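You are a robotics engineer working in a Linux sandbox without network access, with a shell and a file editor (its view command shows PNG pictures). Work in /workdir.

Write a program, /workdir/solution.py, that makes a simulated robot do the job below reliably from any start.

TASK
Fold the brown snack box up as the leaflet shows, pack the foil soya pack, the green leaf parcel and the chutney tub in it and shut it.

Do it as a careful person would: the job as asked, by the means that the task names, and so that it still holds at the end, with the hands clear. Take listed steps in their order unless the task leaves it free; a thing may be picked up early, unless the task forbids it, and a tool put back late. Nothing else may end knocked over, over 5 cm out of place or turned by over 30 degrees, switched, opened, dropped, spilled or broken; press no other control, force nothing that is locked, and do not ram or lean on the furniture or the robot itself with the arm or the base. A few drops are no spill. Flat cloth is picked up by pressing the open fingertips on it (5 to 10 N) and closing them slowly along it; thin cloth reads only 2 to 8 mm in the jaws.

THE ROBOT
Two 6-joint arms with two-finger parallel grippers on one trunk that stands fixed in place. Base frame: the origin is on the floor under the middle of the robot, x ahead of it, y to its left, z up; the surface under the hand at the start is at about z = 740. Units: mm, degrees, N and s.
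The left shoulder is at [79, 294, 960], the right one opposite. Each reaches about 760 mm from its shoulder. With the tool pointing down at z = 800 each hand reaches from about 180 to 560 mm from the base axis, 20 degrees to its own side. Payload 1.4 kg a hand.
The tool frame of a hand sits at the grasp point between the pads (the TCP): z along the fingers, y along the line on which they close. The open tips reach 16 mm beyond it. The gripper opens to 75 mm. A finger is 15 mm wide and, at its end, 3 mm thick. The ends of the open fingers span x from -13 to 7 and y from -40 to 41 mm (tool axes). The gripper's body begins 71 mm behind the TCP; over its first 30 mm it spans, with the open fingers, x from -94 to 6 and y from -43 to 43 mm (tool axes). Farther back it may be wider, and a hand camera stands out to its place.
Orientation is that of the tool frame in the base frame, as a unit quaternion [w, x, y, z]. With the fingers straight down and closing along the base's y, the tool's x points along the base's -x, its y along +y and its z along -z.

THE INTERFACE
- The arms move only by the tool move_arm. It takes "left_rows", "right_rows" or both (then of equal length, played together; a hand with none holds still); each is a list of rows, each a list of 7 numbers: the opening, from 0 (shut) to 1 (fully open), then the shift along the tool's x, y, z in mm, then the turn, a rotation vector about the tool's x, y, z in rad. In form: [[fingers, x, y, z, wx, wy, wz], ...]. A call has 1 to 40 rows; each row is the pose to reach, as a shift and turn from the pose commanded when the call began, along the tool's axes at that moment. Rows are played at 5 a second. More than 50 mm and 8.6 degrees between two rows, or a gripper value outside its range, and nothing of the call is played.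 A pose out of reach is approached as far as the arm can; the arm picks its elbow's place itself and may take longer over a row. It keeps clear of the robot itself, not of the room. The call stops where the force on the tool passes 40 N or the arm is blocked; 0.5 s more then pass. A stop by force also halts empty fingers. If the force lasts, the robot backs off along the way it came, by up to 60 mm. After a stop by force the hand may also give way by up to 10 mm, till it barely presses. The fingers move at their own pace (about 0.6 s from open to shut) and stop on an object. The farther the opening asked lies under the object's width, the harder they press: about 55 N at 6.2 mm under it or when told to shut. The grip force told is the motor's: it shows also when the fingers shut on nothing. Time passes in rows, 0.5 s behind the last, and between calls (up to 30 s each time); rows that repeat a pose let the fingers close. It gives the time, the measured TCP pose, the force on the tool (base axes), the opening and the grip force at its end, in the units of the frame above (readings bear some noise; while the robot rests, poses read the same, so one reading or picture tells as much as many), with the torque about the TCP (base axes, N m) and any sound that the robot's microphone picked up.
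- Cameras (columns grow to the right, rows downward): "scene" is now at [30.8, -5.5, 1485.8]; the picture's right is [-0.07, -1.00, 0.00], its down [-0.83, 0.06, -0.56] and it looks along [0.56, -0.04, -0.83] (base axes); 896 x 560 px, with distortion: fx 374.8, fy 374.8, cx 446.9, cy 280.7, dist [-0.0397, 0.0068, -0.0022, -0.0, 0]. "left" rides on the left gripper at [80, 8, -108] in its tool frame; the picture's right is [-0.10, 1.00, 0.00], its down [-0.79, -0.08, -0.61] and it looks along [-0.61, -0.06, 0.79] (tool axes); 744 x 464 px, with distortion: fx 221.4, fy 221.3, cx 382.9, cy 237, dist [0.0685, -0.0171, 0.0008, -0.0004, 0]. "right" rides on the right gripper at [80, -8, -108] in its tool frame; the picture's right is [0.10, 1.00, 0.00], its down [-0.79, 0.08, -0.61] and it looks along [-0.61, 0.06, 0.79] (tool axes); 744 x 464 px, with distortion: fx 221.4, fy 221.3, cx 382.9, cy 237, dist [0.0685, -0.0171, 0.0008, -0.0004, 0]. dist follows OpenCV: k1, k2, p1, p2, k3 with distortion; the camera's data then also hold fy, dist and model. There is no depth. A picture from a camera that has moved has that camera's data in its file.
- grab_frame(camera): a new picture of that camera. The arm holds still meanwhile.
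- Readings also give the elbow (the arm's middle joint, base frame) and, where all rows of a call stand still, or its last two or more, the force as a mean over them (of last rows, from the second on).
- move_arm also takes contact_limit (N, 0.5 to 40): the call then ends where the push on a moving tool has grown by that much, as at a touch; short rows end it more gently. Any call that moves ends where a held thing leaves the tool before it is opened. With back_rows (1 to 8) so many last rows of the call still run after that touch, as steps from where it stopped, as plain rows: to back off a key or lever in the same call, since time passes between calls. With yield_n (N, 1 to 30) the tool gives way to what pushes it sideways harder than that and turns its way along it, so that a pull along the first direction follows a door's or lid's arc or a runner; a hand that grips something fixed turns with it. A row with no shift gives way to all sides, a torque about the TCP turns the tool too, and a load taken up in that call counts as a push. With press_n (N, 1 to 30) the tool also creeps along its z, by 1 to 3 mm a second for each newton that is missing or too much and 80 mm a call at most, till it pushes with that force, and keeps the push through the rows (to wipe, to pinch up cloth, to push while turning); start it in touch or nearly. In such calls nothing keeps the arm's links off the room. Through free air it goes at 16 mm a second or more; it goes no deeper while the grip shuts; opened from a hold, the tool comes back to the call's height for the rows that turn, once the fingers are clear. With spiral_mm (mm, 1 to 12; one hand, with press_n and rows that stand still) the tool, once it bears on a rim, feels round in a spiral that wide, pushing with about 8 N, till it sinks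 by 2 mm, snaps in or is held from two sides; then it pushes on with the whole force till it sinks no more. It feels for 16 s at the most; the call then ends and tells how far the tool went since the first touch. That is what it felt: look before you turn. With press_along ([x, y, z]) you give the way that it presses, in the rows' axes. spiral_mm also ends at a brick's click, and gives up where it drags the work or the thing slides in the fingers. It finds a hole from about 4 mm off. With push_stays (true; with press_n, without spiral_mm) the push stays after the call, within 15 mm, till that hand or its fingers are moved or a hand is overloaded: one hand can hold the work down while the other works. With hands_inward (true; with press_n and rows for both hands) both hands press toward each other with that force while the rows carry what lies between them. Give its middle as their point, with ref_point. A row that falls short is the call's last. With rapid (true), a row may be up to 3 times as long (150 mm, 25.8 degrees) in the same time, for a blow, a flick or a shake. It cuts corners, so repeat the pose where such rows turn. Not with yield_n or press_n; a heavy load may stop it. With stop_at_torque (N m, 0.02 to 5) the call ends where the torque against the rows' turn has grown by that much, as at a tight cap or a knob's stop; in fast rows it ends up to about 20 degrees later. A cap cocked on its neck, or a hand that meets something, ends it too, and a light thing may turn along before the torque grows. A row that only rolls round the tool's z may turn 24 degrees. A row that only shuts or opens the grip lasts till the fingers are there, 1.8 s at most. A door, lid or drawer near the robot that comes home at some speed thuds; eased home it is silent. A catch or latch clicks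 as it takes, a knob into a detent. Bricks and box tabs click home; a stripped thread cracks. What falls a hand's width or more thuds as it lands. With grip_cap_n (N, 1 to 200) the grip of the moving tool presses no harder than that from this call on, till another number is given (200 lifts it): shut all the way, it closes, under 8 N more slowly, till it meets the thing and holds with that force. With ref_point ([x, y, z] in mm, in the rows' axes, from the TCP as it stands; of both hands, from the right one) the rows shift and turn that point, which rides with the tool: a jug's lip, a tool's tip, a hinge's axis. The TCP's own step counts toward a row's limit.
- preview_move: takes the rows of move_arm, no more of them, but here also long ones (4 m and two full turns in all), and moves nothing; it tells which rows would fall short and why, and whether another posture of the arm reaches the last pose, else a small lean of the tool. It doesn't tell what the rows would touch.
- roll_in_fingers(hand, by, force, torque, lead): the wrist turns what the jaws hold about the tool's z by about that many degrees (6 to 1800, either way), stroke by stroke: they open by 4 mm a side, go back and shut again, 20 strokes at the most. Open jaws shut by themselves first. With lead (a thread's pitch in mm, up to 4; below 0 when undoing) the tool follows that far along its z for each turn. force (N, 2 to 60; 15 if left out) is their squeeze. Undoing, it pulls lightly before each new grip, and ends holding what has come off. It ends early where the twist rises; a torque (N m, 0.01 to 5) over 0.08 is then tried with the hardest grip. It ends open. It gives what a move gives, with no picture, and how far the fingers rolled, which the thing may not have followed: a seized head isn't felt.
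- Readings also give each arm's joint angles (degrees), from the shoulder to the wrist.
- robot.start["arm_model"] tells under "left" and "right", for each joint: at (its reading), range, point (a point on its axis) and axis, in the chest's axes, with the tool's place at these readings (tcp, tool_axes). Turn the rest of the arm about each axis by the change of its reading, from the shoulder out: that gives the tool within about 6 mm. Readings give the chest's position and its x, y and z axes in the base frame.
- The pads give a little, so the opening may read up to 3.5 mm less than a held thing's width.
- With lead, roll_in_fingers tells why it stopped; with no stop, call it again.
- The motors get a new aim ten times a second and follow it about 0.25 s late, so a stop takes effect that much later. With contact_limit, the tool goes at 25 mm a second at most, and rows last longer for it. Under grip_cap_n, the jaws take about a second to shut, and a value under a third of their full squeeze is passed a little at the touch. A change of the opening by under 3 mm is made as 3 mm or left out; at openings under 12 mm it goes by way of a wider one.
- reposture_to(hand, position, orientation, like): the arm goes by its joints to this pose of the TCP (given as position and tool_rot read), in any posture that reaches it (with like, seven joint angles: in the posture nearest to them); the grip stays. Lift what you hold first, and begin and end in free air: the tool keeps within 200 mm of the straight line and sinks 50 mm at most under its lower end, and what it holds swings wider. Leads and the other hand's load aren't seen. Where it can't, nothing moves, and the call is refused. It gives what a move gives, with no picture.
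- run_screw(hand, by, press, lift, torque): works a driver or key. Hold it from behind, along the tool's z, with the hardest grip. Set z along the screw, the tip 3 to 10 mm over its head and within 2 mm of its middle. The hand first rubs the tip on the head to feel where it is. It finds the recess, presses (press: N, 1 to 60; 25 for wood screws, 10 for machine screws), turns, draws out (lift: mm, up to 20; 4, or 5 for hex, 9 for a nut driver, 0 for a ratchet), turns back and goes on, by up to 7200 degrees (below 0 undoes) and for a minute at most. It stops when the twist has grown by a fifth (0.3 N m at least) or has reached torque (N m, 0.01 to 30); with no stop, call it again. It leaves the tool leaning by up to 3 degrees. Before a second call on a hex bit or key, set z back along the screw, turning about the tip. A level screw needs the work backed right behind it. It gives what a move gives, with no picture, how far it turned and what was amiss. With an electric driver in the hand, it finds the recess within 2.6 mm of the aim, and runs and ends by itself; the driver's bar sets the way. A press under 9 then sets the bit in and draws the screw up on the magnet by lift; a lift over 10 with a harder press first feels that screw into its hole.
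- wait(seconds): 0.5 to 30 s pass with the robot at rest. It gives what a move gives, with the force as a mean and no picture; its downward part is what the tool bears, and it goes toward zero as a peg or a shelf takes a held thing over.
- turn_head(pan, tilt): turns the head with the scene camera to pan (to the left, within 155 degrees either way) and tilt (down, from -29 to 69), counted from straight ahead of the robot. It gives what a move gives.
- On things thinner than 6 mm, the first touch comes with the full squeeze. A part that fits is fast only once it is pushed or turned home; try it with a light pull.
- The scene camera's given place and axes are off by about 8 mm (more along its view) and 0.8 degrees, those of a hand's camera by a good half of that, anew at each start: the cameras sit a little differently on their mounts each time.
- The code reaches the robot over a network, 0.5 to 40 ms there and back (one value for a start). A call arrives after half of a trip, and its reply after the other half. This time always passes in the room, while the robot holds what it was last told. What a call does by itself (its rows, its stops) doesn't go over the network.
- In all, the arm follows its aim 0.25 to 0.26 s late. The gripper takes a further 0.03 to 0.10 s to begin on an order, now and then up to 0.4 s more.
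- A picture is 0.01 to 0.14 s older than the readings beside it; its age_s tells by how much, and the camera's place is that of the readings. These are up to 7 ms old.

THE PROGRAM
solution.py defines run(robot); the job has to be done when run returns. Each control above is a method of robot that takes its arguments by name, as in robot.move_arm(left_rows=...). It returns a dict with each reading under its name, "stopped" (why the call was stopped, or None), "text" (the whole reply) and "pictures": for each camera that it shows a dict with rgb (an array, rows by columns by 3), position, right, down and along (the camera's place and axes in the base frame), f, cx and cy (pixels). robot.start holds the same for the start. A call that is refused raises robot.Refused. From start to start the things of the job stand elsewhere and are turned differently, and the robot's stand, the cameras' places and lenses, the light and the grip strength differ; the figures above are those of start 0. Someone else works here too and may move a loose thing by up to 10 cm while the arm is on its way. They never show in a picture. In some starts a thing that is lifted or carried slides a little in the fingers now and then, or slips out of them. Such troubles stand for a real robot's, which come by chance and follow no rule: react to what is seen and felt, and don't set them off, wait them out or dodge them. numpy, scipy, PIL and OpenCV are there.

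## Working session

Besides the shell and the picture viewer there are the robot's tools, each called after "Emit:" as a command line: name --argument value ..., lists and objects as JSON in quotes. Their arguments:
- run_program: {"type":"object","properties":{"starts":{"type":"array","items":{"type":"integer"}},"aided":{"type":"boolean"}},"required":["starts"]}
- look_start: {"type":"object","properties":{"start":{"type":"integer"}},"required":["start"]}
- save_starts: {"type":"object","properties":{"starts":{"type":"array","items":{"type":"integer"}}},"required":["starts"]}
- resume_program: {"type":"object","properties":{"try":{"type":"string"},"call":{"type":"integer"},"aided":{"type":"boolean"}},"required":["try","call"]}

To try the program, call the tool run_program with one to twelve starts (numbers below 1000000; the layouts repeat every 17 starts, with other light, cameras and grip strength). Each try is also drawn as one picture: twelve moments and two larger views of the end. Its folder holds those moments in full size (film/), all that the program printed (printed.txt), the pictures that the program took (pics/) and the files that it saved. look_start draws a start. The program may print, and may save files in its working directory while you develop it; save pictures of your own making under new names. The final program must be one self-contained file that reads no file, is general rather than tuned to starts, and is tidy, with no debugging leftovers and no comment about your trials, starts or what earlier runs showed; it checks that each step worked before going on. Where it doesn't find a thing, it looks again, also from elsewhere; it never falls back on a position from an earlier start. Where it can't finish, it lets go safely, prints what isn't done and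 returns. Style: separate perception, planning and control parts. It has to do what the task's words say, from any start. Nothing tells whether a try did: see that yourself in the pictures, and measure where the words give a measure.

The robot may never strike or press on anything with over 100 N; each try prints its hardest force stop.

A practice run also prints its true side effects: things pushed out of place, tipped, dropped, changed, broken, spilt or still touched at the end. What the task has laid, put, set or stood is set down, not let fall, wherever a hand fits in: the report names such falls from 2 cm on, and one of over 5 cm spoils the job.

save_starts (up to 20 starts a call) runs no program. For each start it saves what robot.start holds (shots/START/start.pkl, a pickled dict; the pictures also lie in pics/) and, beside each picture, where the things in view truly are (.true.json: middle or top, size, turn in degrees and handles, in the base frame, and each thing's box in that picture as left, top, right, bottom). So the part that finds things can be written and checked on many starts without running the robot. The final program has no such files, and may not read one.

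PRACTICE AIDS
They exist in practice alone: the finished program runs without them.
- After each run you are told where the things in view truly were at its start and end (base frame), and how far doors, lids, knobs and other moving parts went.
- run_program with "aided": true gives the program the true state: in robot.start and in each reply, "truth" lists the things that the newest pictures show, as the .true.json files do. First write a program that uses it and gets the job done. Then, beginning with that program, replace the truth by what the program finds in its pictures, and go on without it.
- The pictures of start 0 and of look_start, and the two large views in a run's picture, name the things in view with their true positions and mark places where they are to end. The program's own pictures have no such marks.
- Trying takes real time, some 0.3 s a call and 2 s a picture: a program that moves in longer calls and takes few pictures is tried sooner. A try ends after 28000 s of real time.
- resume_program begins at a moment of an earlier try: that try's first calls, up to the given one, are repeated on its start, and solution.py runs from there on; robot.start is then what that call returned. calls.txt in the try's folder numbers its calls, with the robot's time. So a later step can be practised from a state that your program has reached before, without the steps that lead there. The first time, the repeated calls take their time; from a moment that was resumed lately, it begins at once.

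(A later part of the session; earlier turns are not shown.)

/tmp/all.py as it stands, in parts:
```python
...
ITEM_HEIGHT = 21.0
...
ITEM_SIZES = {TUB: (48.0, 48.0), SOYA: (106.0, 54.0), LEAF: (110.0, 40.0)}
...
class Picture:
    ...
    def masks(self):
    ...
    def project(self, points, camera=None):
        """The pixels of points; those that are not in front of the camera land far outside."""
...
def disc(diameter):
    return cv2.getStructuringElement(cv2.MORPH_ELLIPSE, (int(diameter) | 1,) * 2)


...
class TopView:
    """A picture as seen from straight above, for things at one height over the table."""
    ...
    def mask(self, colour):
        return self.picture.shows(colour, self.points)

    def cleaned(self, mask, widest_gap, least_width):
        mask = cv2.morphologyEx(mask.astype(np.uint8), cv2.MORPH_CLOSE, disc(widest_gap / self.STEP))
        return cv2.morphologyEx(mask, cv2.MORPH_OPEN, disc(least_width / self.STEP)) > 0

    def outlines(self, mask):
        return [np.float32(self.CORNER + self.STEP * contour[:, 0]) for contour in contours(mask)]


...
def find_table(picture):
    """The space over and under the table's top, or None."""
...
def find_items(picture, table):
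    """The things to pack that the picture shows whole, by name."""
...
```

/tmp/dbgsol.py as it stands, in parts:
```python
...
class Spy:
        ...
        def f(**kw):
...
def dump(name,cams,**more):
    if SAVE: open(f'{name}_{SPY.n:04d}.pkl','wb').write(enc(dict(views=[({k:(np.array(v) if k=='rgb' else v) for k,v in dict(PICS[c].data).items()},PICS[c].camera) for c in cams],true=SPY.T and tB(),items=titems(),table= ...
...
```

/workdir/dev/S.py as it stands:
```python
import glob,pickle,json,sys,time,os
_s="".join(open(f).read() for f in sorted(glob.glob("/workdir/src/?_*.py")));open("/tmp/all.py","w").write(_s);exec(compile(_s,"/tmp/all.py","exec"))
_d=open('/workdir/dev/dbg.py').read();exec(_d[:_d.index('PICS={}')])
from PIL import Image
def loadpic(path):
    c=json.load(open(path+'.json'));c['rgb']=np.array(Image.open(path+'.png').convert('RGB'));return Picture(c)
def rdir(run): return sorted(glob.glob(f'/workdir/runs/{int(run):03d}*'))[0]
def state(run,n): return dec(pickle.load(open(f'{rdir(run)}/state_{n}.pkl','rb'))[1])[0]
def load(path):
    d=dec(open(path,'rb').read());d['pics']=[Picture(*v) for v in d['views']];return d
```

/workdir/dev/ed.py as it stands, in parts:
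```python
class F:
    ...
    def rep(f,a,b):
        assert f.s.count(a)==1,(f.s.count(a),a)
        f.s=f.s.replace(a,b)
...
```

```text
truly, at the start (base frame, mm): brown snack box middle [379.0, -263.0, 741.0], turned -179.0 degrees; foil soya pack middle [356.0, 47.0, 750.0], turned -158.0 degrees; brown snack box inside top [379.0, -264.0, 743.0], turned -179.0 degrees; green leaf parcel middle [647.0, 34.0, 750.0], turned 179.0 degrees; chutney tub middle [605.0, -125.0, 750.0], turned -160.0 degrees; brown snack box inner wall middle [375.0, -85.0, 741.0], turned to -0.0 degrees (shut 90.0, open 0.0); brown snack box right side middle [266.0, -265.0, 741.0], turned to -0.0 degrees (shut 90.0, open 0.0); brown snack box wall top middle [376.0, -114.0, 741.0], turned to -0.0 degrees (shut 90.0, open 0.0); brown snack box right front ear middle [263.0, -147.0, 741.0], turned to -0.0 degrees (shut 90.0, open 0.0); brown snack box front wall middle [376.0, -144.0, 741.0], turned to -0.0 degrees (shut 90.0, open 0.0); brown snack box right back ear middle [268.0, -382.0, 741.0], turned to 0.0 degrees (shut 90.0, open 0.0); brown snack box back wall middle [381.0, -381.0, 741.0], turned to -0.0 degrees (shut 90.0, open 0.0); brown snack box left side middle [492.0, -260.0, 741.0], turned to 0.0 degrees (shut 90.0, open 0.0); brown snack box left front ear middle [489.0, -143.0, 741.0], turned to -0.0 degrees (shut 90.0, open 0.0); brown snack box left back ear middle [494.0, -378.0, 741.0], turned to 0.0 degrees (shut 90.0, open 0.0); brown snack box lid middle [383.0, -494.0, 741.0], turned to 0.0 degrees (shut 90.0, open 0.0)
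truly, at the end (base frame, mm): cup rack middle [365.0, 735.0, 748.0], turned -90.0 degrees; brown snack box back wall middle [395.0, -106.0, 768.0], turned to 87.7 degrees (shut 90.0, open 0.0); brown snack box wall top middle [384.0, 75.0, 794.0], turned to 93.7 degrees (shut 90.0, open 0.0); brown snack box front wall middle [384.0, 78.0, 768.0], turned to 89.5 degrees (shut 90.0, open 0.0); brown snack box inner wall middle [384.0, 71.0, 768.0], turned to 85.5 degrees (shut 90.0, open 0.0)
truly, parts that move: brown snack box inner wall turns from 90 (shut) to 0 (open) degrees: -0 at the start, -0 to 104.2 on the way, 85.5 at the end; brown snack box right side turns from 90 (shut) to 0 (open) degrees: -0 at the start, -0 to 154.9 on the way, 89.7 at the end; brown snack box wall top turns from 90 (shut) to 0 (open) degrees: -0 at the start, -0 to 96.8 on the way, 93.7 at the end; brown snack box right front ear turns from 90 (shut) to 0 (open) degrees: -0 at the start, -54.3 to 162.5 on the way, 89.6 at the end; brown snack box front wall turns from 90 (shut) to 0 (open) degrees: -0 at the start, -1.2 to 90.4 on the way, 89.5 at the end; brown snack box right back ear turns from 90 (shut) to 0 (open) degrees: 0 at the start, -54.7 to 162.8 on the way, 89.5 at the end; brown snack box back wall turns from 90 (shut) to 0 (open) degrees: -0 at the start, -1.8 to 90.5 on the way, 87.7 at the end; brown snack box left side turns from 90 (shut) to 0 (open) degrees: 0 at the start, 0 to 157.6 on the way, 89.7 at the end
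The box is folded, packed and shut.

start 215: the program ran to its end; ended at 1737 s after 1013 calls; force stops 0; side effects: none; picture: runs/102_start215/film.png
truly, at the start (base frame, mm): brown snack box middle [463.0, -282.0, 741.0], turned -161.0 degrees; foil soya pack middle [497.0, 146.0, 750.0], turned -157.0 degrees; brown snack box inside top [464.0, -284.0, 743.0], turned -161.0 degrees; green leaf parcel middle [654.0, -138.0, 750.0], turned 119.0 degrees; chutney tub middle [614.0, 34.0, 750.0], turned -17.0 degrees; brown snack box right front ear middle [318.0, -209.0, 741.0], turned to -0.0 degrees (shut 90.0, open 0.0); brown snack box right side middle [356.0, -320.0, 741.0], turned to 0.0 degrees (shut 90.0, open 0.0); brown snack box front wall middle [424.0, -171.0, 741.0], turned to -0.0 degrees (shut 90.0, open 0.0); brown snack box wall top middle [414.0, -142.0, 741.0], turned to -0.0 degrees (shut 90.0, open 0.0); brown snack box inner wall middle [404.0, -115.0, 741.0], turned to -0.0 degrees (shut 90.0, open 0.0); brown snack box right back ear middle [396.0, -431.0, 741.0], turned to 0.0 degrees (shut 90.0, open 0.0); brown snack box back wall middle [502.0, -394.0, 741.0], turned to -0.0 degrees (shut 90.0, open 0.0); brown snack box left front ear middle [531.0, -134.0, 741.0], turned to -0.0 degrees (shut 90.0, open 0.0); brown snack box left side middle [570.0, -245.0, 741.0], turned to 0.0 degrees (shut 90.0, open 0.0); brown snack box left back ear middle [609.0, -356.0, 741.0], turned to 0.0 degrees (shut 90.0, open 0.0); brown snack box right lid wing middle [444.0, -538.0, 741.0], turned to 0.0 degrees (shut 90.0, open 0.0)
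truly, at the end (base frame, mm): cup rack middle [415.0, 735.0, 748.0], turned -90.0 degrees; brown snack box wall top middle [397.0, 77.0, 794.0], turned to 90.9 degrees (shut 90.0, open 0.0); brown snack box back wall middle [403.0, -104.0, 768.0], turned to 87.7 degrees (shut 90.0, open 0.0); brown snack box front wall middle [397.0, 81.0, 768.0], turned to 89.5 degrees (shut 90.0, open 0.0); brown snack box inner wall middle [397.0, 74.0, 768.0], turned to 88.4 degrees (shut 90.0, open 0.0); brown snack box lid flap middle [397.0, 69.0, 766.0], turned to 85.3 degrees (shut 90.0, open 0.0)
truly, parts that move: brown snack box right front ear turns from 90 (shut) to 0 (open) degrees: -0 at the start, -49.2 to 162.4 on the way, 89.6 at the end; brown snack box right side turns from 90 (shut) to 0 (open) degrees: 0 at the start, 0 to 153.5 on the way, 89.7 at the end; brown snack box front wall turns from 90 (shut) to 0 (open) degrees: -0 at the start, -1.5 to 90.5 on the way, 89.5 at the end; brown snack box wall top turns from 90 (shut) to 0 (open) degrees: -0 at the start, -0.1 to 96.7 on the way, 90.9 at the end; brown snack box inner wall turns from 90 (shut) to 0 (open) degrees: -0 at the start, -0 to 109.4 on the way, 88.4 at the end; brown snack box right back ear turns from 90 (shut) to 0 (open) degrees: 0 at the start, -49.6 to 162 on the way, 89.6 at the end; brown snack box back wall turns from 90 (shut) to 0 (open) degrees: -0 at the start, -2.2 to 90.5 on the way, 87.7 at the end; brown snack box left front ear turns from 90 (shut) to 0 (open) degrees: -0 at the start, -27 to 157.2 on the way, 89.6 at the end
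The box is folded, packed and shut.
```

```bash
cd /workdir/dev; ls ../runs/102_start213/pics | grep "scene.png" | tr '\n' ' '; sed -n 1,92p ../src/b_perception.py; sed -n 191,300p ../src/b_perception.py
```

```text
000_scene.png 004_scene.png 035_scene.png 066_scene.png 070_scene.png 072_scene.png 074_scene.png 076_scene.png 

# ======================================================================================
# Perception
# ======================================================================================

class Picture:
    """A camera picture with its lens model. Without a better pose, it takes the one the robot gives."""

    TABLE_COLOUR = np.float32([80, 104, 88])  # light and colour cast are scaled to give this

    def __init__(self, data, camera=None):
        self.focal = np.array([data["f"], data.get("fy", data["f"])], float)
        self.centre = np.array([data["cx"], data["cy"]], float)
        self.dist = np.array(data.get("dist", np.zeros(5)), float)
        axes = np.array([data["right"], data["down"], data["along"]], float).T
        self.camera = camera or Pose(data["position"], Rotation.from_matrix(axes).as_matrix())
        rgb = cv2.GaussianBlur(np.asarray(data["rgb"], np.float32), (0, 0), 0.7)
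        greenish = (rgb[..., 1] > np.max(rgb * [1.14, 0, 1], 2) + 3) & (rgb[..., 2] > 0.65 * rgb[..., 1])
        self.rgb = rgb * self.TABLE_COLOUR / np.median(rgb[greenish], 0) if greenish.mean() > 0.02 else rgb
        red, green = self.rgb[..., 0], self.rgb[..., 1]
        self.warmth = (red - green) / (red + green + 20)  # above 0 on card, below 0 on the table
        self.light = np.log(red + green + 30)
        self.unhidden = np.ones(red.shape, np.uint8)

    @cached_property
    def masks(self):
        red, green, blue = np.moveaxis(self.rgb, 2, 0)
        leaf = (green > 1.2 * red) & (blue < 0.93 * red)
        table = (self.warmth < -0.06) & (blue < 1.1 * green) & (green > 40) & ~leaf
        pale = (self.warmth > -0.05) & (blue > 0.73 * red) & (green > 120)
        card = (self.warmth > 0.055) & (self.warmth < 0.25) & ~pale
        return {"leaf": leaf, "table": table, "pale": pale, "card": card, "red": self.warmth > 0.25,
                "bare table": cv2.erode(table.astype(np.uint8), disc(7))}

    def shows(self, colour, points):
        """Whether the picture has this colour at each point."""
        return sample(self.masks[colour].astype(np.float32), self.project(points)) > 0.5

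    def hide(self, centres, radii):
        """Note that nothing can be seen behind these balls."""
        sizes = radii * self.focal[0] / np.maximum(self.camera.inverse()(centres)[:, 2], 100)
        for pixel, size in zip(self.project(centres), sizes):
            cv2.circle(self.unhidden, np.int32(pixel).tolist(), int(size), 0, -1)

    def project(self, points, camera=None):
        """The pixels of points; those that are not in front of the camera land far outside."""
        local = (camera or self.camera).inverse()(points)
        in_front = local[..., 2] > 0.42 * np.linalg.norm(local, axis=-1)
        depth = np.where(in_front, local[..., 2], np.inf)
        x, y = local[..., 0] / depth, local[..., 1] / depth
        k1, k2, p1, p2, k3 = self.dist
        r2 = x * x + y * y
        scale = 1 + r2 * (k1 + r2 * (k2 + r2 * k3))
        bent = np.stack([x * scale + 2 * p1 * x * y + p2 * (r2 + 2 * x * x),
                         y * scale + p1 * (r2 + 2 * y * y) + 2 * p2 * x * y], -1)
        return np.where(in_front[..., None], bent * self.focal + self.centre, -1000.0)

    def image_normals(self, points, along, outward, camera=None):
        """Pixels of edge points, and the directions in the picture that lead out across the edge."""
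        pixels, ahead, beside = self.project([points, points + along, points + outward], camera)
        tangent, normal = unit(ahead - pixels), beside - pixels
        return pixels, unit(normal - tangent * dot(normal, tangent))


def sample(image, pixels, order=1):
    return map_coordinates(image, [pixels[..., 1], pixels[..., 0]], order=order, cval=0)


def robust_fit(residuals, x, prior, scale, rounds=4):
    """Gauss-Newton with Cauchy weights and a zero-mean prior. Gives the fit and its covariance."""
    x = np.array(x, float)
    stiffness = np.diag(1 / np.square(np.asarray(prior, float)))
    for _ in range(rounds):
        r = residuals(x)
        J = np.stack([(residuals(x + step) - r) / 0.01 for step in np.eye(len(x)) * 0.01], 1)
        weighted = J / (1 + (r / scale)**2)[:, None]
        covariance = np.linalg.inv(weighted.T @ J + stiffness)
        x -= covariance @ (weighted.T @ r + stiffness @ x)
    return x, covariance


def card_edges(picture, pixels, normals, reach):
    """Where card gives way to table along each normal, and whether it does."""
    steps = np.arange(-reach - 3, reach + 3.1, 0.5)
    lines = sample(picture.warmth, pixels[:, None] + normals[:, None] * steps[:, None])
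    inner, outer = lines[:, :-12], lines[:, 12:]
    fall = np.where((inner > 0.03) & (outer < -0.04), lines[:, 4:-8] - lines[:, 8:-4], 0)
    rows, best = np.arange(len(pixels)), fall.argmax(1)
    inner, outer = inner[rows, best, None], outer[rows, best, None]
    cover = np.clip((lines[rows[:, None], best[:, None] + np.arange(13)] - outer) / (inner - outer + 1e-9), 0, 1)
    offset = steps[best] + (cover.sum(1) - 0.5) / 2
def disc(diameter):
    return cv2.getStructuringElement(cv2.MORPH_ELLIPSE, (int(diameter) | 1,) * 2)


def contours(mask):
    """The outlines of a mask's patches, the largest first."""
    found = cv2.findContours(mask.astype(np.uint8), cv2.RETR_EXTERNAL, cv2.CHAIN_APPROX_NONE)[0]
    return sorted(found, key=cv2.contourArea, reverse=True)


class TopView:
    """A picture as seen from straight above, for things at one height over the table."""

    STEP, CORNER = 1.5, np.array([100.0, -850.0])

    def __init__(self, picture, height=0.0):
        self.picture = picture
        cells = np.stack(np.meshgrid(np.arange(560), np.arange(1000)), -1)
        self.points = np.insert(self.CORNER + self.STEP * cells, 2, TABLE_Z + height, axis=-1)

    def mask(self, colour):
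        return self.picture.shows(colour, self.points)

    def cleaned(self, mask, widest_gap, least_width):
        mask = cv2.morphologyEx(mask.astype(np.uint8), cv2.MORPH_CLOSE, disc(widest_gap / self.STEP))
        return cv2.morphologyEx(mask, cv2.MORPH_OPEN, disc(least_width / self.STEP)) > 0

    def outlines(self, mask):
        return [np.float32(self.CORNER + self.STEP * contour[:, 0]) for contour in contours(mask)]


def enclosing_rectangle(outline):
    """The pose (x along its length), length and width of the least rectangle round an outline."""
    middle, (first, second), yaw = cv2.minAreaRect(outline)
    return on_table(*middle, wrap(yaw + 90 * (first < second), 180)), max(first, second), min(first, second)


def find_table(picture):
    """The space over and under the table's top, or None."""
    view = TopView(picture)
    patches = [patch for patch in view.outlines(view.cleaned(view.mask("table"), 0, 15)) if cv2.contourArea(patch) > 3e4]
    if not patches:
        return None
    pose, length, width = enclosing_rectangle(np.vstack(patches))
    return Block(pose, (length, width, 1000))


def find_leaflet(picture, table):
    """The leaflet's board, which leans back from its lower edge; or None."""
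    view = TopView(picture)
    patches = view.outlines(view.cleaned(view.mask("pale") & (table.distances(view.points) < 0), 12, 0))
    if not patches or cv2.contourArea(patches[0]) < 1e4:
        return None
    hull = cv2.approxPolyDP(cv2.convexHull(patches[0]), 5, True)[:, 0]
    left, right = max(zip(hull, np.roll(hull, -1, 0)), key=lambda edge: edge[0][1] - edge[1][1])
    board = on_table(*(left + right) / 2, atan2(*(left - right)[::-1]) - 90) @ Pose(R=rotation(Y, 30))
    doubt = abs(np.linalg.norm(left - right) - LEAFLET_WIDTH)  # either end may have been missed by so much
    return Block(board @ Pose((70, 0, 150)), (150, LEAFLET_WIDTH + doubt + 14, 320))


def find_blank(picture, table):
    """The rough pose of the flat blank, or None."""
    view = TopView(picture)
    patches = view.outlines(view.cleaned(view.mask("card") & (table.distances(view.points) < 5), 12, 20))
    if not patches or cv2.contourArea(patches[0]) < 8e4:
        return None
    middle, _, _ = enclosing_rectangle(patches[0])
    return on_table(*middle.p[:2], wrap(middle.yaw - 90, 180)) @ Pose(-(INNER_END + FLAP_END) / 2 * Y)


def find_items(picture, table):
    """The things to pack that the picture shows whole, by name."""
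    tops, middles = TopView(picture, ITEM_HEIGHT - 2), TopView(picture, ITEM_HEIGHT / 2)
    red = tops.mask("red")
    lid = tops.cleaned(red, 0, 22)
    label = (tops.mask("pale") | red) & (cv2.dilate(lid.astype(np.uint8), disc(5)) == 0)
    masks = {TUB: lid, SOYA: tops.cleaned(label, 10, 12), LEAF: middles.cleaned(middles.mask("leaf"), 12, 12)}
    items = {}
    for name, mask in masks.items():
        for pose, *size in map(enclosing_rectangle, tops.outlines(mask)):
            if np.abs(np.subtract(size, ITEM_SIZES[name])).max() < 20 and table.distances(pose.p) < 0:
                items.setdefault(name, Item(name, on_table(*pose.p[:2], 0) if name == TUB else pose))
    return items


class BoxView:
    """Compares a model of the box with one picture."""

    RIM = Rim(6.0)

    def __init__(self, picture):
        self.picture = picture
        over_table = np.zeros(picture.warmth.shape, np.uint8)
        patches = [patch for patch in contours(picture.masks["table"]) if cv2.contourArea(patch) > 1500]
        if patches:
            cv2.fillConvexPoly(over_table, cv2.convexHull(np.vstack(patches)), 1)
        card = np.where(picture.masks["pale"], -1, np.clip((picture.warmth - 0.01) / 0.07, -1, over_table))
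        self.evidence = card * picture.unhidden

    def cover(self, box):
        """The area of card less the area of table within the box's silhouette."""
        silhouette = np.zeros(self.evidence.shape, np.uint8)
        corners = box.pose([np.resize(corners, (6, 3)) for _, _, corners in box.parts])
        for panel, pixels in zip(PANELS.values(), self.picture.project(corners)):
            if pixels.min() > -1000:
                cv2.fillConvexPoly(silhouette, np.int32(16 * pixels[:len(panel.corners)]), 1, shift=4)
        left, top, width, height = cv2.boundingRect(silhouette)
        window = np.s_[top:top + height, left:left + width]
        return np.sum(self.evidence[window] * silhouette[window])
```

```bash
cd /workdir/dev; cat > /tmp/a.py <<'E'
from S import *
rows=[]
for n in ('004','066','070'):
    p=loadpic(f'/workdir/runs/102_start213/pics/{n}_scene');t=find_table(p)
    print(n,{k:v.foot.p.round() for k,v in find_items(p,t).items()},ITEM_SIZES)
    tops=TopView(p,ITEM_HEIGHT-2);red=tops.mask('red');lid=tops.cleaned(red,0,22)
    label=(tops.mask('pale')|red)&(cv2.dilate(lid.astype(np.uint8),disc(5))==0)
    for nm,m in(('lid',lid),('soya',tops.cleaned(label,10,12))):
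        print(nm,[(r[0].p[:2].round(),round(r[1]),round(r[2])) for r in map(enclosing_rectangle,tops.outlines(m)) if np.linalg.norm(r[0].p[:2]-[330,157])<80])
    u,v=p.project(np.array([330,157,758.])).astype(int);w=np.s_[v-40:v+40,u-50:u+50]
    raw=np.array(Image.open(f'/workdir/runs/102_start213/pics/{n}_scene.png').convert('RGB'))
    mk=np.dstack([p.masks['red']|p.masks['pale'],p.masks['pale']|p.masks['card'],p.masks['pale']|p.masks['table']])*255
    rows.append(np.hstack([raw[w],np.clip(p.rgb[w],0,255),mk[w]]))
Image.fromarray(np.vstack(rows).astype(np.uint8)).resize((1200,960),0).save('/tmp/v.png')
E
OMP_NUM_THREADS=1 python - </tmp/a.py
```

```text
004 {'chutney tub': array([546.,  35., 740.]), 'green leaf parcel': array([471., 149., 740.])} {'chutney tub': (48.0, 48.0), 'foil soya pack': (106.0, 54.0), 'green leaf parcel': (110.0, 40.0)}
lid []
soya []
066 {'chutney tub': array([546.,  35., 740.]), 'green leaf parcel': array([471., 149., 740.])} {'chutney tub': (48.0, 48.0), 'foil soya pack': (106.0, 54.0), 'green leaf parcel': (110.0, 40.0)}
lid []
soya []
070 {'chutney tub': array([546.,  35., 740.]), 'green leaf parcel': array([471., 149., 740.])} {'chutney tub': (48.0, 48.0), 'foil soya pack': (106.0, 54.0), 'green leaf parcel': (110.0, 40.0)}
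lid []
soya []
```

View /tmp/v.png

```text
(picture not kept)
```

Emit:
save_starts --starts '[1000,1001,1002,1003,1004,1005,1006,1007,1008,1009,1010,1011,1012,1013,1014,1015,1016,1017,1018,1019]'

```text
shots/1000: start.pkl, pics/000_scene.true.json, pics/000_right.true.json, pics/000_left.true.json
shots/1001: start.pkl, pics/000_scene.true.json, pics/000_right.true.json, pics/000_left.true.json
shots/1002: start.pkl, pics/000_scene.true.json, pics/000_right.true.json, pics/000_left.true.json
shots/1003: start.pkl, pics/000_scene.true.json, pics/000_right.true.json, pics/000_left.true.json
shots/1004: start.pkl, pics/000_scene.true.json, pics/000_right.true.json, pics/000_left.true.json
shots/1005: start.pkl, pics/000_scene.true.json, pics/000_right.true.json, pics/000_left.true.json
shots/1006: start.pkl, pics/000_scene.true.json, pics/000_right.true.json, pics/000_left.true.json
shots/1007: start.pkl, pics/000_scene.true.json, pics/000_right.true.json, pics/000_left.true.json
shots/1008: start.pkl, pics/000_scene.true.json, pics/000_right.true.json, pics/000_left.true.json
shots/1009: start.pkl, pics/000_scene.true.json, pics/000_right.true.json, pics/000_left.true.json
shots/1010: start.pkl, pics/000_scene.true.json, pics/000_right.true.json, pics/000_left.true.json
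shots/1011: start.pkl, pics/000_scene.true.json, pics/000_right.true.json, pics/000_left.true.json
shots/1012: start.pkl, pics/000_scene.true.json, pics/000_right.true.json, pics/000_left.true.json
shots/1013: start.pkl, pics/000_scene.true.json, pics/000_right.true.json, pics/000_left.true.json
shots/1014: start.pkl, pics/000_scene.true.json, pics/000_right.true.json, pics/000_left.true.json
shots/1015: start.pkl, pics/000_scene.true.json, pics/000_right.true.json, pics/000_left.true.json
shots/1016: start.pkl, pics/000_scene.true.json, pics/000_right.true.json, pics/000_left.true.json
shots/1017: start.pkl, pics/000_scene.true.json, pics/000_right.true.json, pics/000_left.true.json
shots/1018: start.pkl, pics/000_scene.true.json, pics/000_right.true.json, pics/000_left.true.json
shots/1019: start.pkl, pics/000_scene.true.json, pics/000_right.true.json, pics/000_left.true.json
```

```bash
cd /workdir; ls shots | tr '\n' ' '; ls shots/1000 shots/1000/pics; df -h . | tail -1
```

```text
0 1 10 1000 1001 1002 1003 1004 1005 1006 1007 1008 1009 1010 1011 1012 1013 1014 1015 1016 1017 1018 1019 11 12 13 14 15 16 2 3 4 5 6 7 8 9 shots/1000:
pics
start.pkl

shots/1000/pics:
000_left.json
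000_left.png
000_left.true.json
000_right.json
000_right.png
000_right.true.json
000_scene.json
000_scene.png
000_scene.true.json
/dev/vda        252G   29G   53G  35% /
```

Emit:
save_starts --starts '[1020,1021,1022,1023,1024,1025,1026,1027,1028,1029,1030,1031,1032,1033,1034,1035,1036,1037,1038,1039]'

```text
shots/1020: start.pkl, pics/000_scene.true.json, pics/000_right.true.json, pics/000_left.true.json
shots/1021: start.pkl, pics/000_scene.true.json, pics/000_right.true.json, pics/000_left.true.json
shots/1022: start.pkl, pics/000_scene.true.json, pics/000_right.true.json, pics/000_left.true.json
shots/1023: start.pkl, pics/000_scene.true.json, pics/000_right.true.json, pics/000_left.true.json
shots/1024: start.pkl, pics/000_scene.true.json, pics/000_right.true.json, pics/000_left.true.json
shots/1025: start.pkl, pics/000_scene.true.json, pics/000_right.true.json, pics/000_left.true.json
shots/1026: start.pkl, pics/000_scene.true.json, pics/000_right.true.json, pics/000_left.true.json
shots/1027: start.pkl, pics/000_scene.true.json, pics/000_right.true.json, pics/000_left.true.json
shots/1028: start.pkl, pics/000_scene.true.json, pics/000_right.true.json, pics/000_left.true.json
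shots/1029: start.pkl, pics/000_scene.true.json, pics/000_right.true.json, pics/000_left.true.json
shots/1030: start.pkl, pics/000_scene.true.json, pics/000_right.true.json, pics/000_left.true.json
shots/1031: start.pkl, pics/000_scene.true.json, pics/000_right.true.json, pics/000_left.true.json
shots/1032: start.pkl, pics/000_scene.true.json, pics/000_right.true.json, pics/000_left.true.json
shots/1033: start.pkl, pics/000_scene.true.json, pics/000_right.true.json, pics/000_left.true.json
shots/1034: start.pkl, pics/000_scene.true.json, pics/000_right.true.json, pics/000_left.true.json
shots/1035: start.pkl, pics/000_scene.true.json, pics/000_right.true.json, pics/000_left.true.json
shots/1036: start.pkl, pics/000_scene.true.json, pics/000_right.true.json, pics/000_left.true.json
shots/1037: start.pkl, pics/000_scene.true.json, pics/000_right.true.json, pics/000_left.true.json
shots/1038: start.pkl, pics/000_scene.true.json, pics/000_right.true.json, pics/000_left.true.json
shots/1039: start.pkl, pics/000_scene.true.json, pics/000_right.true.json, pics/000_left.true.json
```

Emit:
save_starts --starts '[1040,1041,1042,1043,1044,1045,1046,1047,1048,1049,1050,1051,1052,1053,1054,1055,1056,1057,1058,1059]'

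```text
shots/1040: start.pkl, pics/000_scene.true.json, pics/000_right.true.json, pics/000_left.true.json
shots/1041: start.pkl, pics/000_scene.true.json, pics/000_right.true.json, pics/000_left.true.json
shots/1042: start.pkl, pics/000_scene.true.json, pics/000_right.true.json, pics/000_left.true.json
shots/1043: start.pkl, pics/000_scene.true.json, pics/000_right.true.json, pics/000_left.true.json
shots/1044: start.pkl, pics/000_scene.true.json, pics/000_right.true.json, pics/000_left.true.json
shots/1045: start.pkl, pics/000_scene.true.json, pics/000_right.true.json, pics/000_left.true.json
shots/1046: start.pkl, pics/000_scene.true.json, pics/000_right.true.json, pics/000_left.true.json
shots/1047: start.pkl, pics/000_scene.true.json, pics/000_right.true.json, pics/000_left.true.json
shots/1048: start.pkl, pics/000_scene.true.json, pics/000_right.true.json, pics/000_left.true.json
shots/1049: start.pkl, pics/000_scene.true.json, pics/000_right.true.json, pics/000_left.true.json
shots/1050: start.pkl, pics/000_scene.true.json, pics/000_right.true.json, pics/000_left.true.json
shots/1051: start.pkl, pics/000_scene.true.json, pics/000_right.true.json, pics/000_left.true.json
shots/1052: start.pkl, pics/000_scene.true.json, pics/000_right.true.json, pics/000_left.true.json
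shots/1053: start.pkl, pics/000_scene.true.json, pics/000_right.true.json, pics/000_left.true.json
shots/1054: start.pkl, pics/000_scene.true.json, pics/000_right.true.json, pics/000_left.true.json
shots/1055: start.pkl, pics/000_scene.true.json, pics/000_right.true.json, pics/000_left.true.json
shots/1056: start.pkl, pics/000_scene.true.json, pics/000_right.true.json, pics/000_left.true.json
shots/1057: start.pkl, pics/000_scene.true.json, pics/000_right.true.json, pics/000_left.true.json
shots/1058: start.pkl, pics/000_scene.true.json, pics/000_right.true.json, pics/000_left.true.json
shots/1059: start.pkl, pics/000_scene.true.json, pics/000_right.true.json, pics/000_left.true.json
```

Emit:
save_starts --starts '[1060,1061,1062,1063,1064,1065,1066,1067,1068,1069,1070,1071,1072,1073,1074,1075,1076,1077,1078,1079]'

```text
shots/1060: start.pkl, pics/000_scene.true.json, pics/000_right.true.json, pics/000_left.true.json
shots/1061: start.pkl, pics/000_scene.true.json, pics/000_right.true.json, pics/000_left.true.json
shots/1062: start.pkl, pics/000_scene.true.json, pics/000_right.true.json, pics/000_left.true.json
shots/1063: start.pkl, pics/000_scene.true.json, pics/000_right.true.json, pics/000_left.true.json
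shots/1064: start.pkl, pics/000_scene.true.json, pics/000_right.true.json, pics/000_left.true.json
shots/1065: start.pkl, pics/000_scene.true.json, pics/000_right.true.json, pics/000_left.true.json
shots/1066: start.pkl, pics/000_scene.true.json, pics/000_right.true.json, pics/000_left.true.json
shots/1067: start.pkl, pics/000_scene.true.json, pics/000_right.true.json, pics/000_left.true.json
shots/1068: start.pkl, pics/000_scene.true.json, pics/000_right.true.json, pics/000_left.true.json
shots/1069: start.pkl, pics/000_scene.true.json, pics/000_right.true.json, pics/000_left.true.json
shots/1070: start.pkl, pics/000_scene.true.json, pics/000_right.true.json, pics/000_left.true.json
shots/1071: start.pkl, pics/000_scene.true.json, pics/000_right.true.json, pics/000_left.true.json
shots/1072: start.pkl, pics/000_scene.true.json, pics/000_right.true.json, pics/000_left.true.json
shots/1073: start.pkl, pics/000_scene.true.json, pics/000_right.true.json, pics/000_left.true.json
shots/1074: start.pkl, pics/000_scene.true.json, pics/000_right.true.json, pics/000_left.true.json
shots/1075: start.pkl, pics/000_scene.true.json, pics/000_right.true.json, pics/000_left.true.json
shots/1076: start.pkl, pics/000_scene.true.json, pics/000_right.true.json, pics/000_left.true.json
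shots/1077: start.pkl, pics/000_scene.true.json, pics/000_right.true.json, pics/000_left.true.json
shots/1078: start.pkl, pics/000_scene.true.json, pics/000_right.true.json, pics/000_left.true.json
shots/1079: start.pkl, pics/000_scene.true.json, pics/000_right.true.json, pics/000_left.true.json
```

Emit:
save_starts --starts '[1080,1081,1082,1083,1084,1085,1086,1087,1088,1089,1090,1091,1092,1093,1094,1095,1096,1097,1098,1099]'

```text
shots/1080: start.pkl, pics/000_scene.true.json, pics/000_right.true.json, pics/000_left.true.json
shots/1081: start.pkl, pics/000_scene.true.json, pics/000_right.true.json, pics/000_left.true.json
shots/1082: start.pkl, pics/000_scene.true.json, pics/000_right.true.json, pics/000_left.true.json
shots/1083: start.pkl, pics/000_scene.true.json, pics/000_right.true.json, pics/000_left.true.json
shots/1084: start.pkl, pics/000_scene.true.json, pics/000_right.true.json, pics/000_left.true.json
shots/1085: start.pkl, pics/000_scene.true.json, pics/000_right.true.json, pics/000_left.true.json
shots/1086: start.pkl, pics/000_scene.true.json, pics/000_right.true.json, pics/000_left.true.json
shots/1087: start.pkl, pics/000_scene.true.json, pics/000_right.true.json, pics/000_left.true.json
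shots/1088: start.pkl, pics/000_scene.true.json, pics/000_right.true.json, pics/000_left.true.json
shots/1089: start.pkl, pics/000_scene.true.json, pics/000_right.true.json, pics/000_left.true.json
shots/1090: start.pkl, pics/000_scene.true.json, pics/000_right.true.json, pics/000_left.true.json
shots/1091: start.pkl, pics/000_scene.true.json, pics/000_right.true.json, pics/000_left.true.json
shots/1092: start.pkl, pics/000_scene.true.json, pics/000_right.true.json, pics/000_left.true.json
shots/1093: start.pkl, pics/000_scene.true.json, pics/000_right.true.json, pics/000_left.true.json
shots/1094: start.pkl, pics/000_scene.true.json, pics/000_right.true.json, pics/000_left.true.json
shots/1095: start.pkl, pics/000_scene.true.json, pics/000_right.true.json, pics/000_left.true.json
shots/1096: start.pkl, pics/000_scene.true.json, pics/000_right.true.json, pics/000_left.true.json
shots/1097: start.pkl, pics/000_scene.true.json, pics/000_right.true.json, pics/000_left.true.json
shots/1098: start.pkl, pics/000_scene.true.json, pics/000_right.true.json, pics/000_left.true.json
shots/1099: start.pkl, pics/000_scene.true.json, pics/000_right.true.json, pics/000_left.true.json
```

```bash
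cd /workdir/dev; cat > /tmp/a.py <<'E'
from S import *
F={}
for d in sorted(glob.glob('/workdir/runs/*_start*')):
    if os.path.exists(d+'/pics/000_scene.png') and os.path.exists(d+'/pics/000_left.png'): F[int(d.split('start')[1])]=d
for d in glob.glob('/workdir/shots/*'): F[int(d.split('/')[-1])]=d
pickle.dump(F,open('/tmp/F.pkl','wb'));print(len(F))
np.set_printoptions(precision=3)
for cam in('scene','left','right'):
    R=[]
    for s,d in sorted(F.items()):
        rgb=cv2.GaussianBlur(np.float32(Image.open(f'{d}/pics/000_{cam}.png').convert('RGB')),(0,0),.7);r,g,b=np.moveaxis(rgb,2,0)
        old=(g>np.maximum(1.14*r,b)+3)&(b>.65*g)
        new=(g>1.1*np.sqrt(r*b)+3)&(g>r)&(b>.6*g)&(b<1.1*g)
        m=np.median(rgb[new],0);o=np.median(rgb[old],0) if old.mean()>.02 else np.array([80,104,88.])
        R.append([s,m[1]/m[0],m[2]/m[1],m[1]/np.sqrt(m[0]*m[2]),m[1],new.mean(),old.mean(),*(o/m)])
    R=np.array(R);print(cam,'G/R B/G gness G newfrac oldfrac ratio');print(np.percentile(R[:,1:],[0,2,16,50,84,98,100],axis=0));print(R[np.argsort(R[:,1])[:4],0],R[np.argsort(R[:,2])[-4:],0])
E
OMP_NUM_THREADS=1 python - </tmp/a.py
```

```text
211
scene G/R B/G gness G newfrac oldfrac ratio
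[[  1.143   0.772   1.195  84.451   0.058   0.      0.792   0.895   0.975]
 [  1.232   0.793   1.204  88.107   0.077   0.071   0.999   1.      1.   ]
 [  1.274   0.826   1.222  98.746   0.093   0.09    1.      1.001   1.001]
 [  1.324   0.862   1.239 108.089   0.112   0.109   1.      1.002   1.002]
 [  1.375   0.894   1.255 125.747   0.139   0.135   1.002   1.004   1.004]
 [  1.434   0.927   1.281 138.417   0.166   0.163   1.004   1.008   1.008]
 [  1.499   0.933   1.318 150.786   0.197   0.195   1.041   1.183   1.298]]
[ 213. 1094.  110.   21.] [ 131. 1063.   26.   10.]
left G/R B/G gness G newfrac oldfrac ratio
[[  1.169   0.781   1.185  87.529   0.083   0.082   0.989   1.      1.   ]
 [  1.21    0.805   1.2    93.753   0.115   0.095   0.999   1.      1.   ]
 [  1.267   0.83    1.214 102.734   0.146   0.14    1.      1.001   1.001]
 [  1.308   0.861   1.233 114.449   0.196   0.187   1.001   1.002   1.002]
 [  1.356   0.892   1.25  132.724   0.253   0.245   1.002   1.003   1.004]
 [  1.428   0.931   1.274 158.495   0.306   0.3     1.005   1.01    1.01 ]
 [  1.459   0.957   1.286 161.697   0.316   0.312   1.043   1.045   1.047]]
[ 136.   21. 1094. 1083.] [1078. 1034. 1020.   67.]
right G/R B/G gness G newfrac oldfrac ratio
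[[  1.125   0.775   1.198  88.925   0.189   0.      0.639   0.739   0.798]
 [  1.21    0.792   1.206  91.904   0.192   0.185   0.999   1.      1.   ]
 [  1.28    0.832   1.221 102.499   0.24    0.233   1.      1.001   1.001]
 [  1.319   0.863   1.239 115.613   0.274   0.268   1.      1.002   1.002]
 [  1.365   0.895   1.256 133.612   0.334   0.326   1.001   1.003   1.003]
 [  1.422   0.932   1.271 150.394   0.372   0.367   1.005   1.009   1.009]
 [  1.514   0.958   1.28  175.929   0.434   0.43    1.011   1.011   1.012]]
[1031. 1082. 1025. 1048.] [  14.  102.    3. 1067.]
```

```bash
cd /workdir; grep -n "greenish" -B14 -A16 src/b_perception.py; cat dev/ed.py; ls runs | tail -15
```

```text
5-# ======================================================================================
6-
7-class Picture:
8-    """A camera picture with its lens model. Without a better pose, it takes the one the robot gives."""
9-
10-    TABLE_COLOUR = np.float32([80, 104, 88])  # light and colour cast are scaled to give this
11-
12-    def __init__(self, data, camera=None):
13-        self.focal = np.array([data["f"], data.get("fy", data["f"])], float)
14-        self.centre = np.array([data["cx"], data["cy"]], float)
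15-        self.dist = np.array(data.get("dist", np.zeros(5)), float)
16-        axes = np.array([data["right"], data["down"], data["along"]], float).T
17-        self.camera = camera or Pose(data["position"], Rotation.from_matrix(axes).as_matrix())
18-        rgb = cv2.GaussianBlur(np.asarray(data["rgb"], np.float32), (0, 0), 0.7)
19:        greenish = (rgb[..., 1] > np.max(rgb * [1.14, 0, 1], 2) + 3) & (rgb[..., 2] > 0.65 * rgb[..., 1])
20:        self.rgb = rgb * self.TABLE_COLOUR / np.median(rgb[greenish], 0) if greenish.mean() > 0.02 else rgb
21-        red, green = self.rgb[..., 0], self.rgb[..., 1]
22-        self.warmth = (red - green) / (red + green + 20)  # above 0 on card, below 0 on the table
23-        self.light = np.log(red + green + 30)
24-        self.unhidden = np.ones(red.shape, np.uint8)
25-
26-    @cached_property
27-    def masks(self):
28-        red, green, blue = np.moveaxis(self.rgb, 2, 0)
29-        leaf = (green > 1.2 * red) & (blue < 0.93 * red)
30-        table = (self.warmth < -0.06) & (blue < 1.1 * green) & (green > 40) & ~leaf
31-        pale = (self.warmth > -0.05) & (blue > 0.73 * red) & (green > 120)
32-        card = (self.warmth > 0.055) & (self.warmth < 0.25) & ~pale
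33-        return {"leaf": leaf, "table": table, "pale": pale, "card": card, "red": self.warmth > 0.25,
34-                "bare table": cv2.erode(table.astype(np.uint8), disc(7))}
35-
36-    def shows(self, colour, points):
class F:
    def __init__(f,name): f.path=[p for p in __import__('glob').glob(f'/workdir/src/{name}*.py')+['/workdir/dev/'+name]][0];f.s=open(f.path).read()
    def __enter__(f): return f
    def __exit__(f,t,*a):
        if t is None: open(f.path,'w').write(f.s)
    def rep(f,a,b):
        assert f.s.count(a)==1,(f.s.count(a),a)
        f.s=f.s.replace(a,b)
    def between(f,a,b,new):
        assert f.s.count(a)==1,(f.s.count(a),a)
        i=f.s.index(a);j=f.s.index(b,i) if b else len(f.s);f.s=f.s[:i]+new+f.s[j:]
101_start145
101_start146
101_start29
102_start204
102_start205
102_start206
102_start207
102_start208
102_start209
102_start210
102_start211
102_start212
102_start213
102_start214
102_start215
```

```bash
cd /workdir/dev; cat > /tmp/a.py <<'EOF'
from ed import F
with F('b') as f:
    f.rep('''        greenish = (rgb[..., 1] > np.max(rgb * [1.14, 0, 1], 2) + 3) & (rgb[..., 2] > 0.65 * rgb[..., 1])
''','''        red, green, blue = np.moveaxis(rgb, 2, 0)
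        greenish = ((green > np.maximum(1.1 * np.sqrt(red * blue) + 3, red))
                    & (blue > 0.6 * green) & (blue < 1.1 * green))
''')
EOF
grep -n "greenish" ../src/b_perception.py; python - </tmp/a.py; grep -n "greenish" -B3 -A6 ../src/b_perception.py; grep -n "^def \|^class " ../src/b_perception.py; cat S.py
```

```text
19:        greenish = (rgb[..., 1] > np.max(rgb * [1.14, 0, 1], 2) + 3) & (rgb[..., 2] > 0.65 * rgb[..., 1])
20:        self.rgb = rgb * self.TABLE_COLOUR / np.median(rgb[greenish], 0) if greenish.mean() > 0.02 else rgb
17-        self.camera = camera or Pose(data["position"], Rotation.from_matrix(axes).as_matrix())
18-        rgb = cv2.GaussianBlur(np.asarray(data["rgb"], np.float32), (0, 0), 0.7)
19-        red, green, blue = np.moveaxis(rgb, 2, 0)
20:        greenish = ((green > np.maximum(1.1 * np.sqrt(red * blue) + 3, red))
21-                    & (blue > 0.6 * green) & (blue < 1.1 * green))
22:        self.rgb = rgb * self.TABLE_COLOUR / np.median(rgb[greenish], 0) if greenish.mean() > 0.02 else rgb
23-        red, green = self.rgb[..., 0], self.rgb[..., 1]
24-        self.warmth = (red - green) / (red + green + 20)  # above 0 on card, below 0 on the table
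25-        self.light = np.log(red + green + 30)
26-        self.unhidden = np.ones(red.shape, np.uint8)
27-
28-    @cached_property
7:class Picture:
68:def sample(image, pixels, order=1):
72:def robust_fit(residuals, x, prior, scale, rounds=4):
85:def card_edges(picture, pixels, normals, reach):
98:def locate_camera(picture, guess, prior=(20, 20, 20, 6, 6, 6), reaches=(26, 16, 8, 4, 3, 2)):
118:def locate_mount(pictures, guess):
143:class ArmCalibration:
193:def disc(diameter):
197:def contours(mask):
203:class TopView:
224:def enclosing_rectangle(outline):
230:def find_table(picture):
240:def find_leaflet(picture, table):
253:def find_blank(picture, table):
263:def find_items(picture, table):
278:class BoxView:
339:class BoxTracker:
import glob,pickle,json,sys,time,os
_s="".join(open(f).read() for f in sorted(glob.glob("/workdir/src/?_*.py")));open("/tmp/all.py","w").write(_s);exec(compile(_s,"/tmp/all.py","exec"))
_d=open('/workdir/dev/dbg.py').read();exec(_d[:_d.index('PICS={}')])
from PIL import Image
def loadpic(path):
    c=json.load(open(path+'.json'));c['rgb']=np.array(Image.open(path+'.png').convert('RGB'));return Picture(c)
def rdir(run): return sorted(glob.glob(f'/workdir/runs/{int(run):03d}*'))[0]
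def state(run,n): return dec(pickle.load(open(f'{rdir(run)}/state_{n}.pkl','rb'))[1])[0]
def load(path):
    d=dec(open(path,'rb').read());d['pics']=[Picture(*v) for v in d['views']];return d
```

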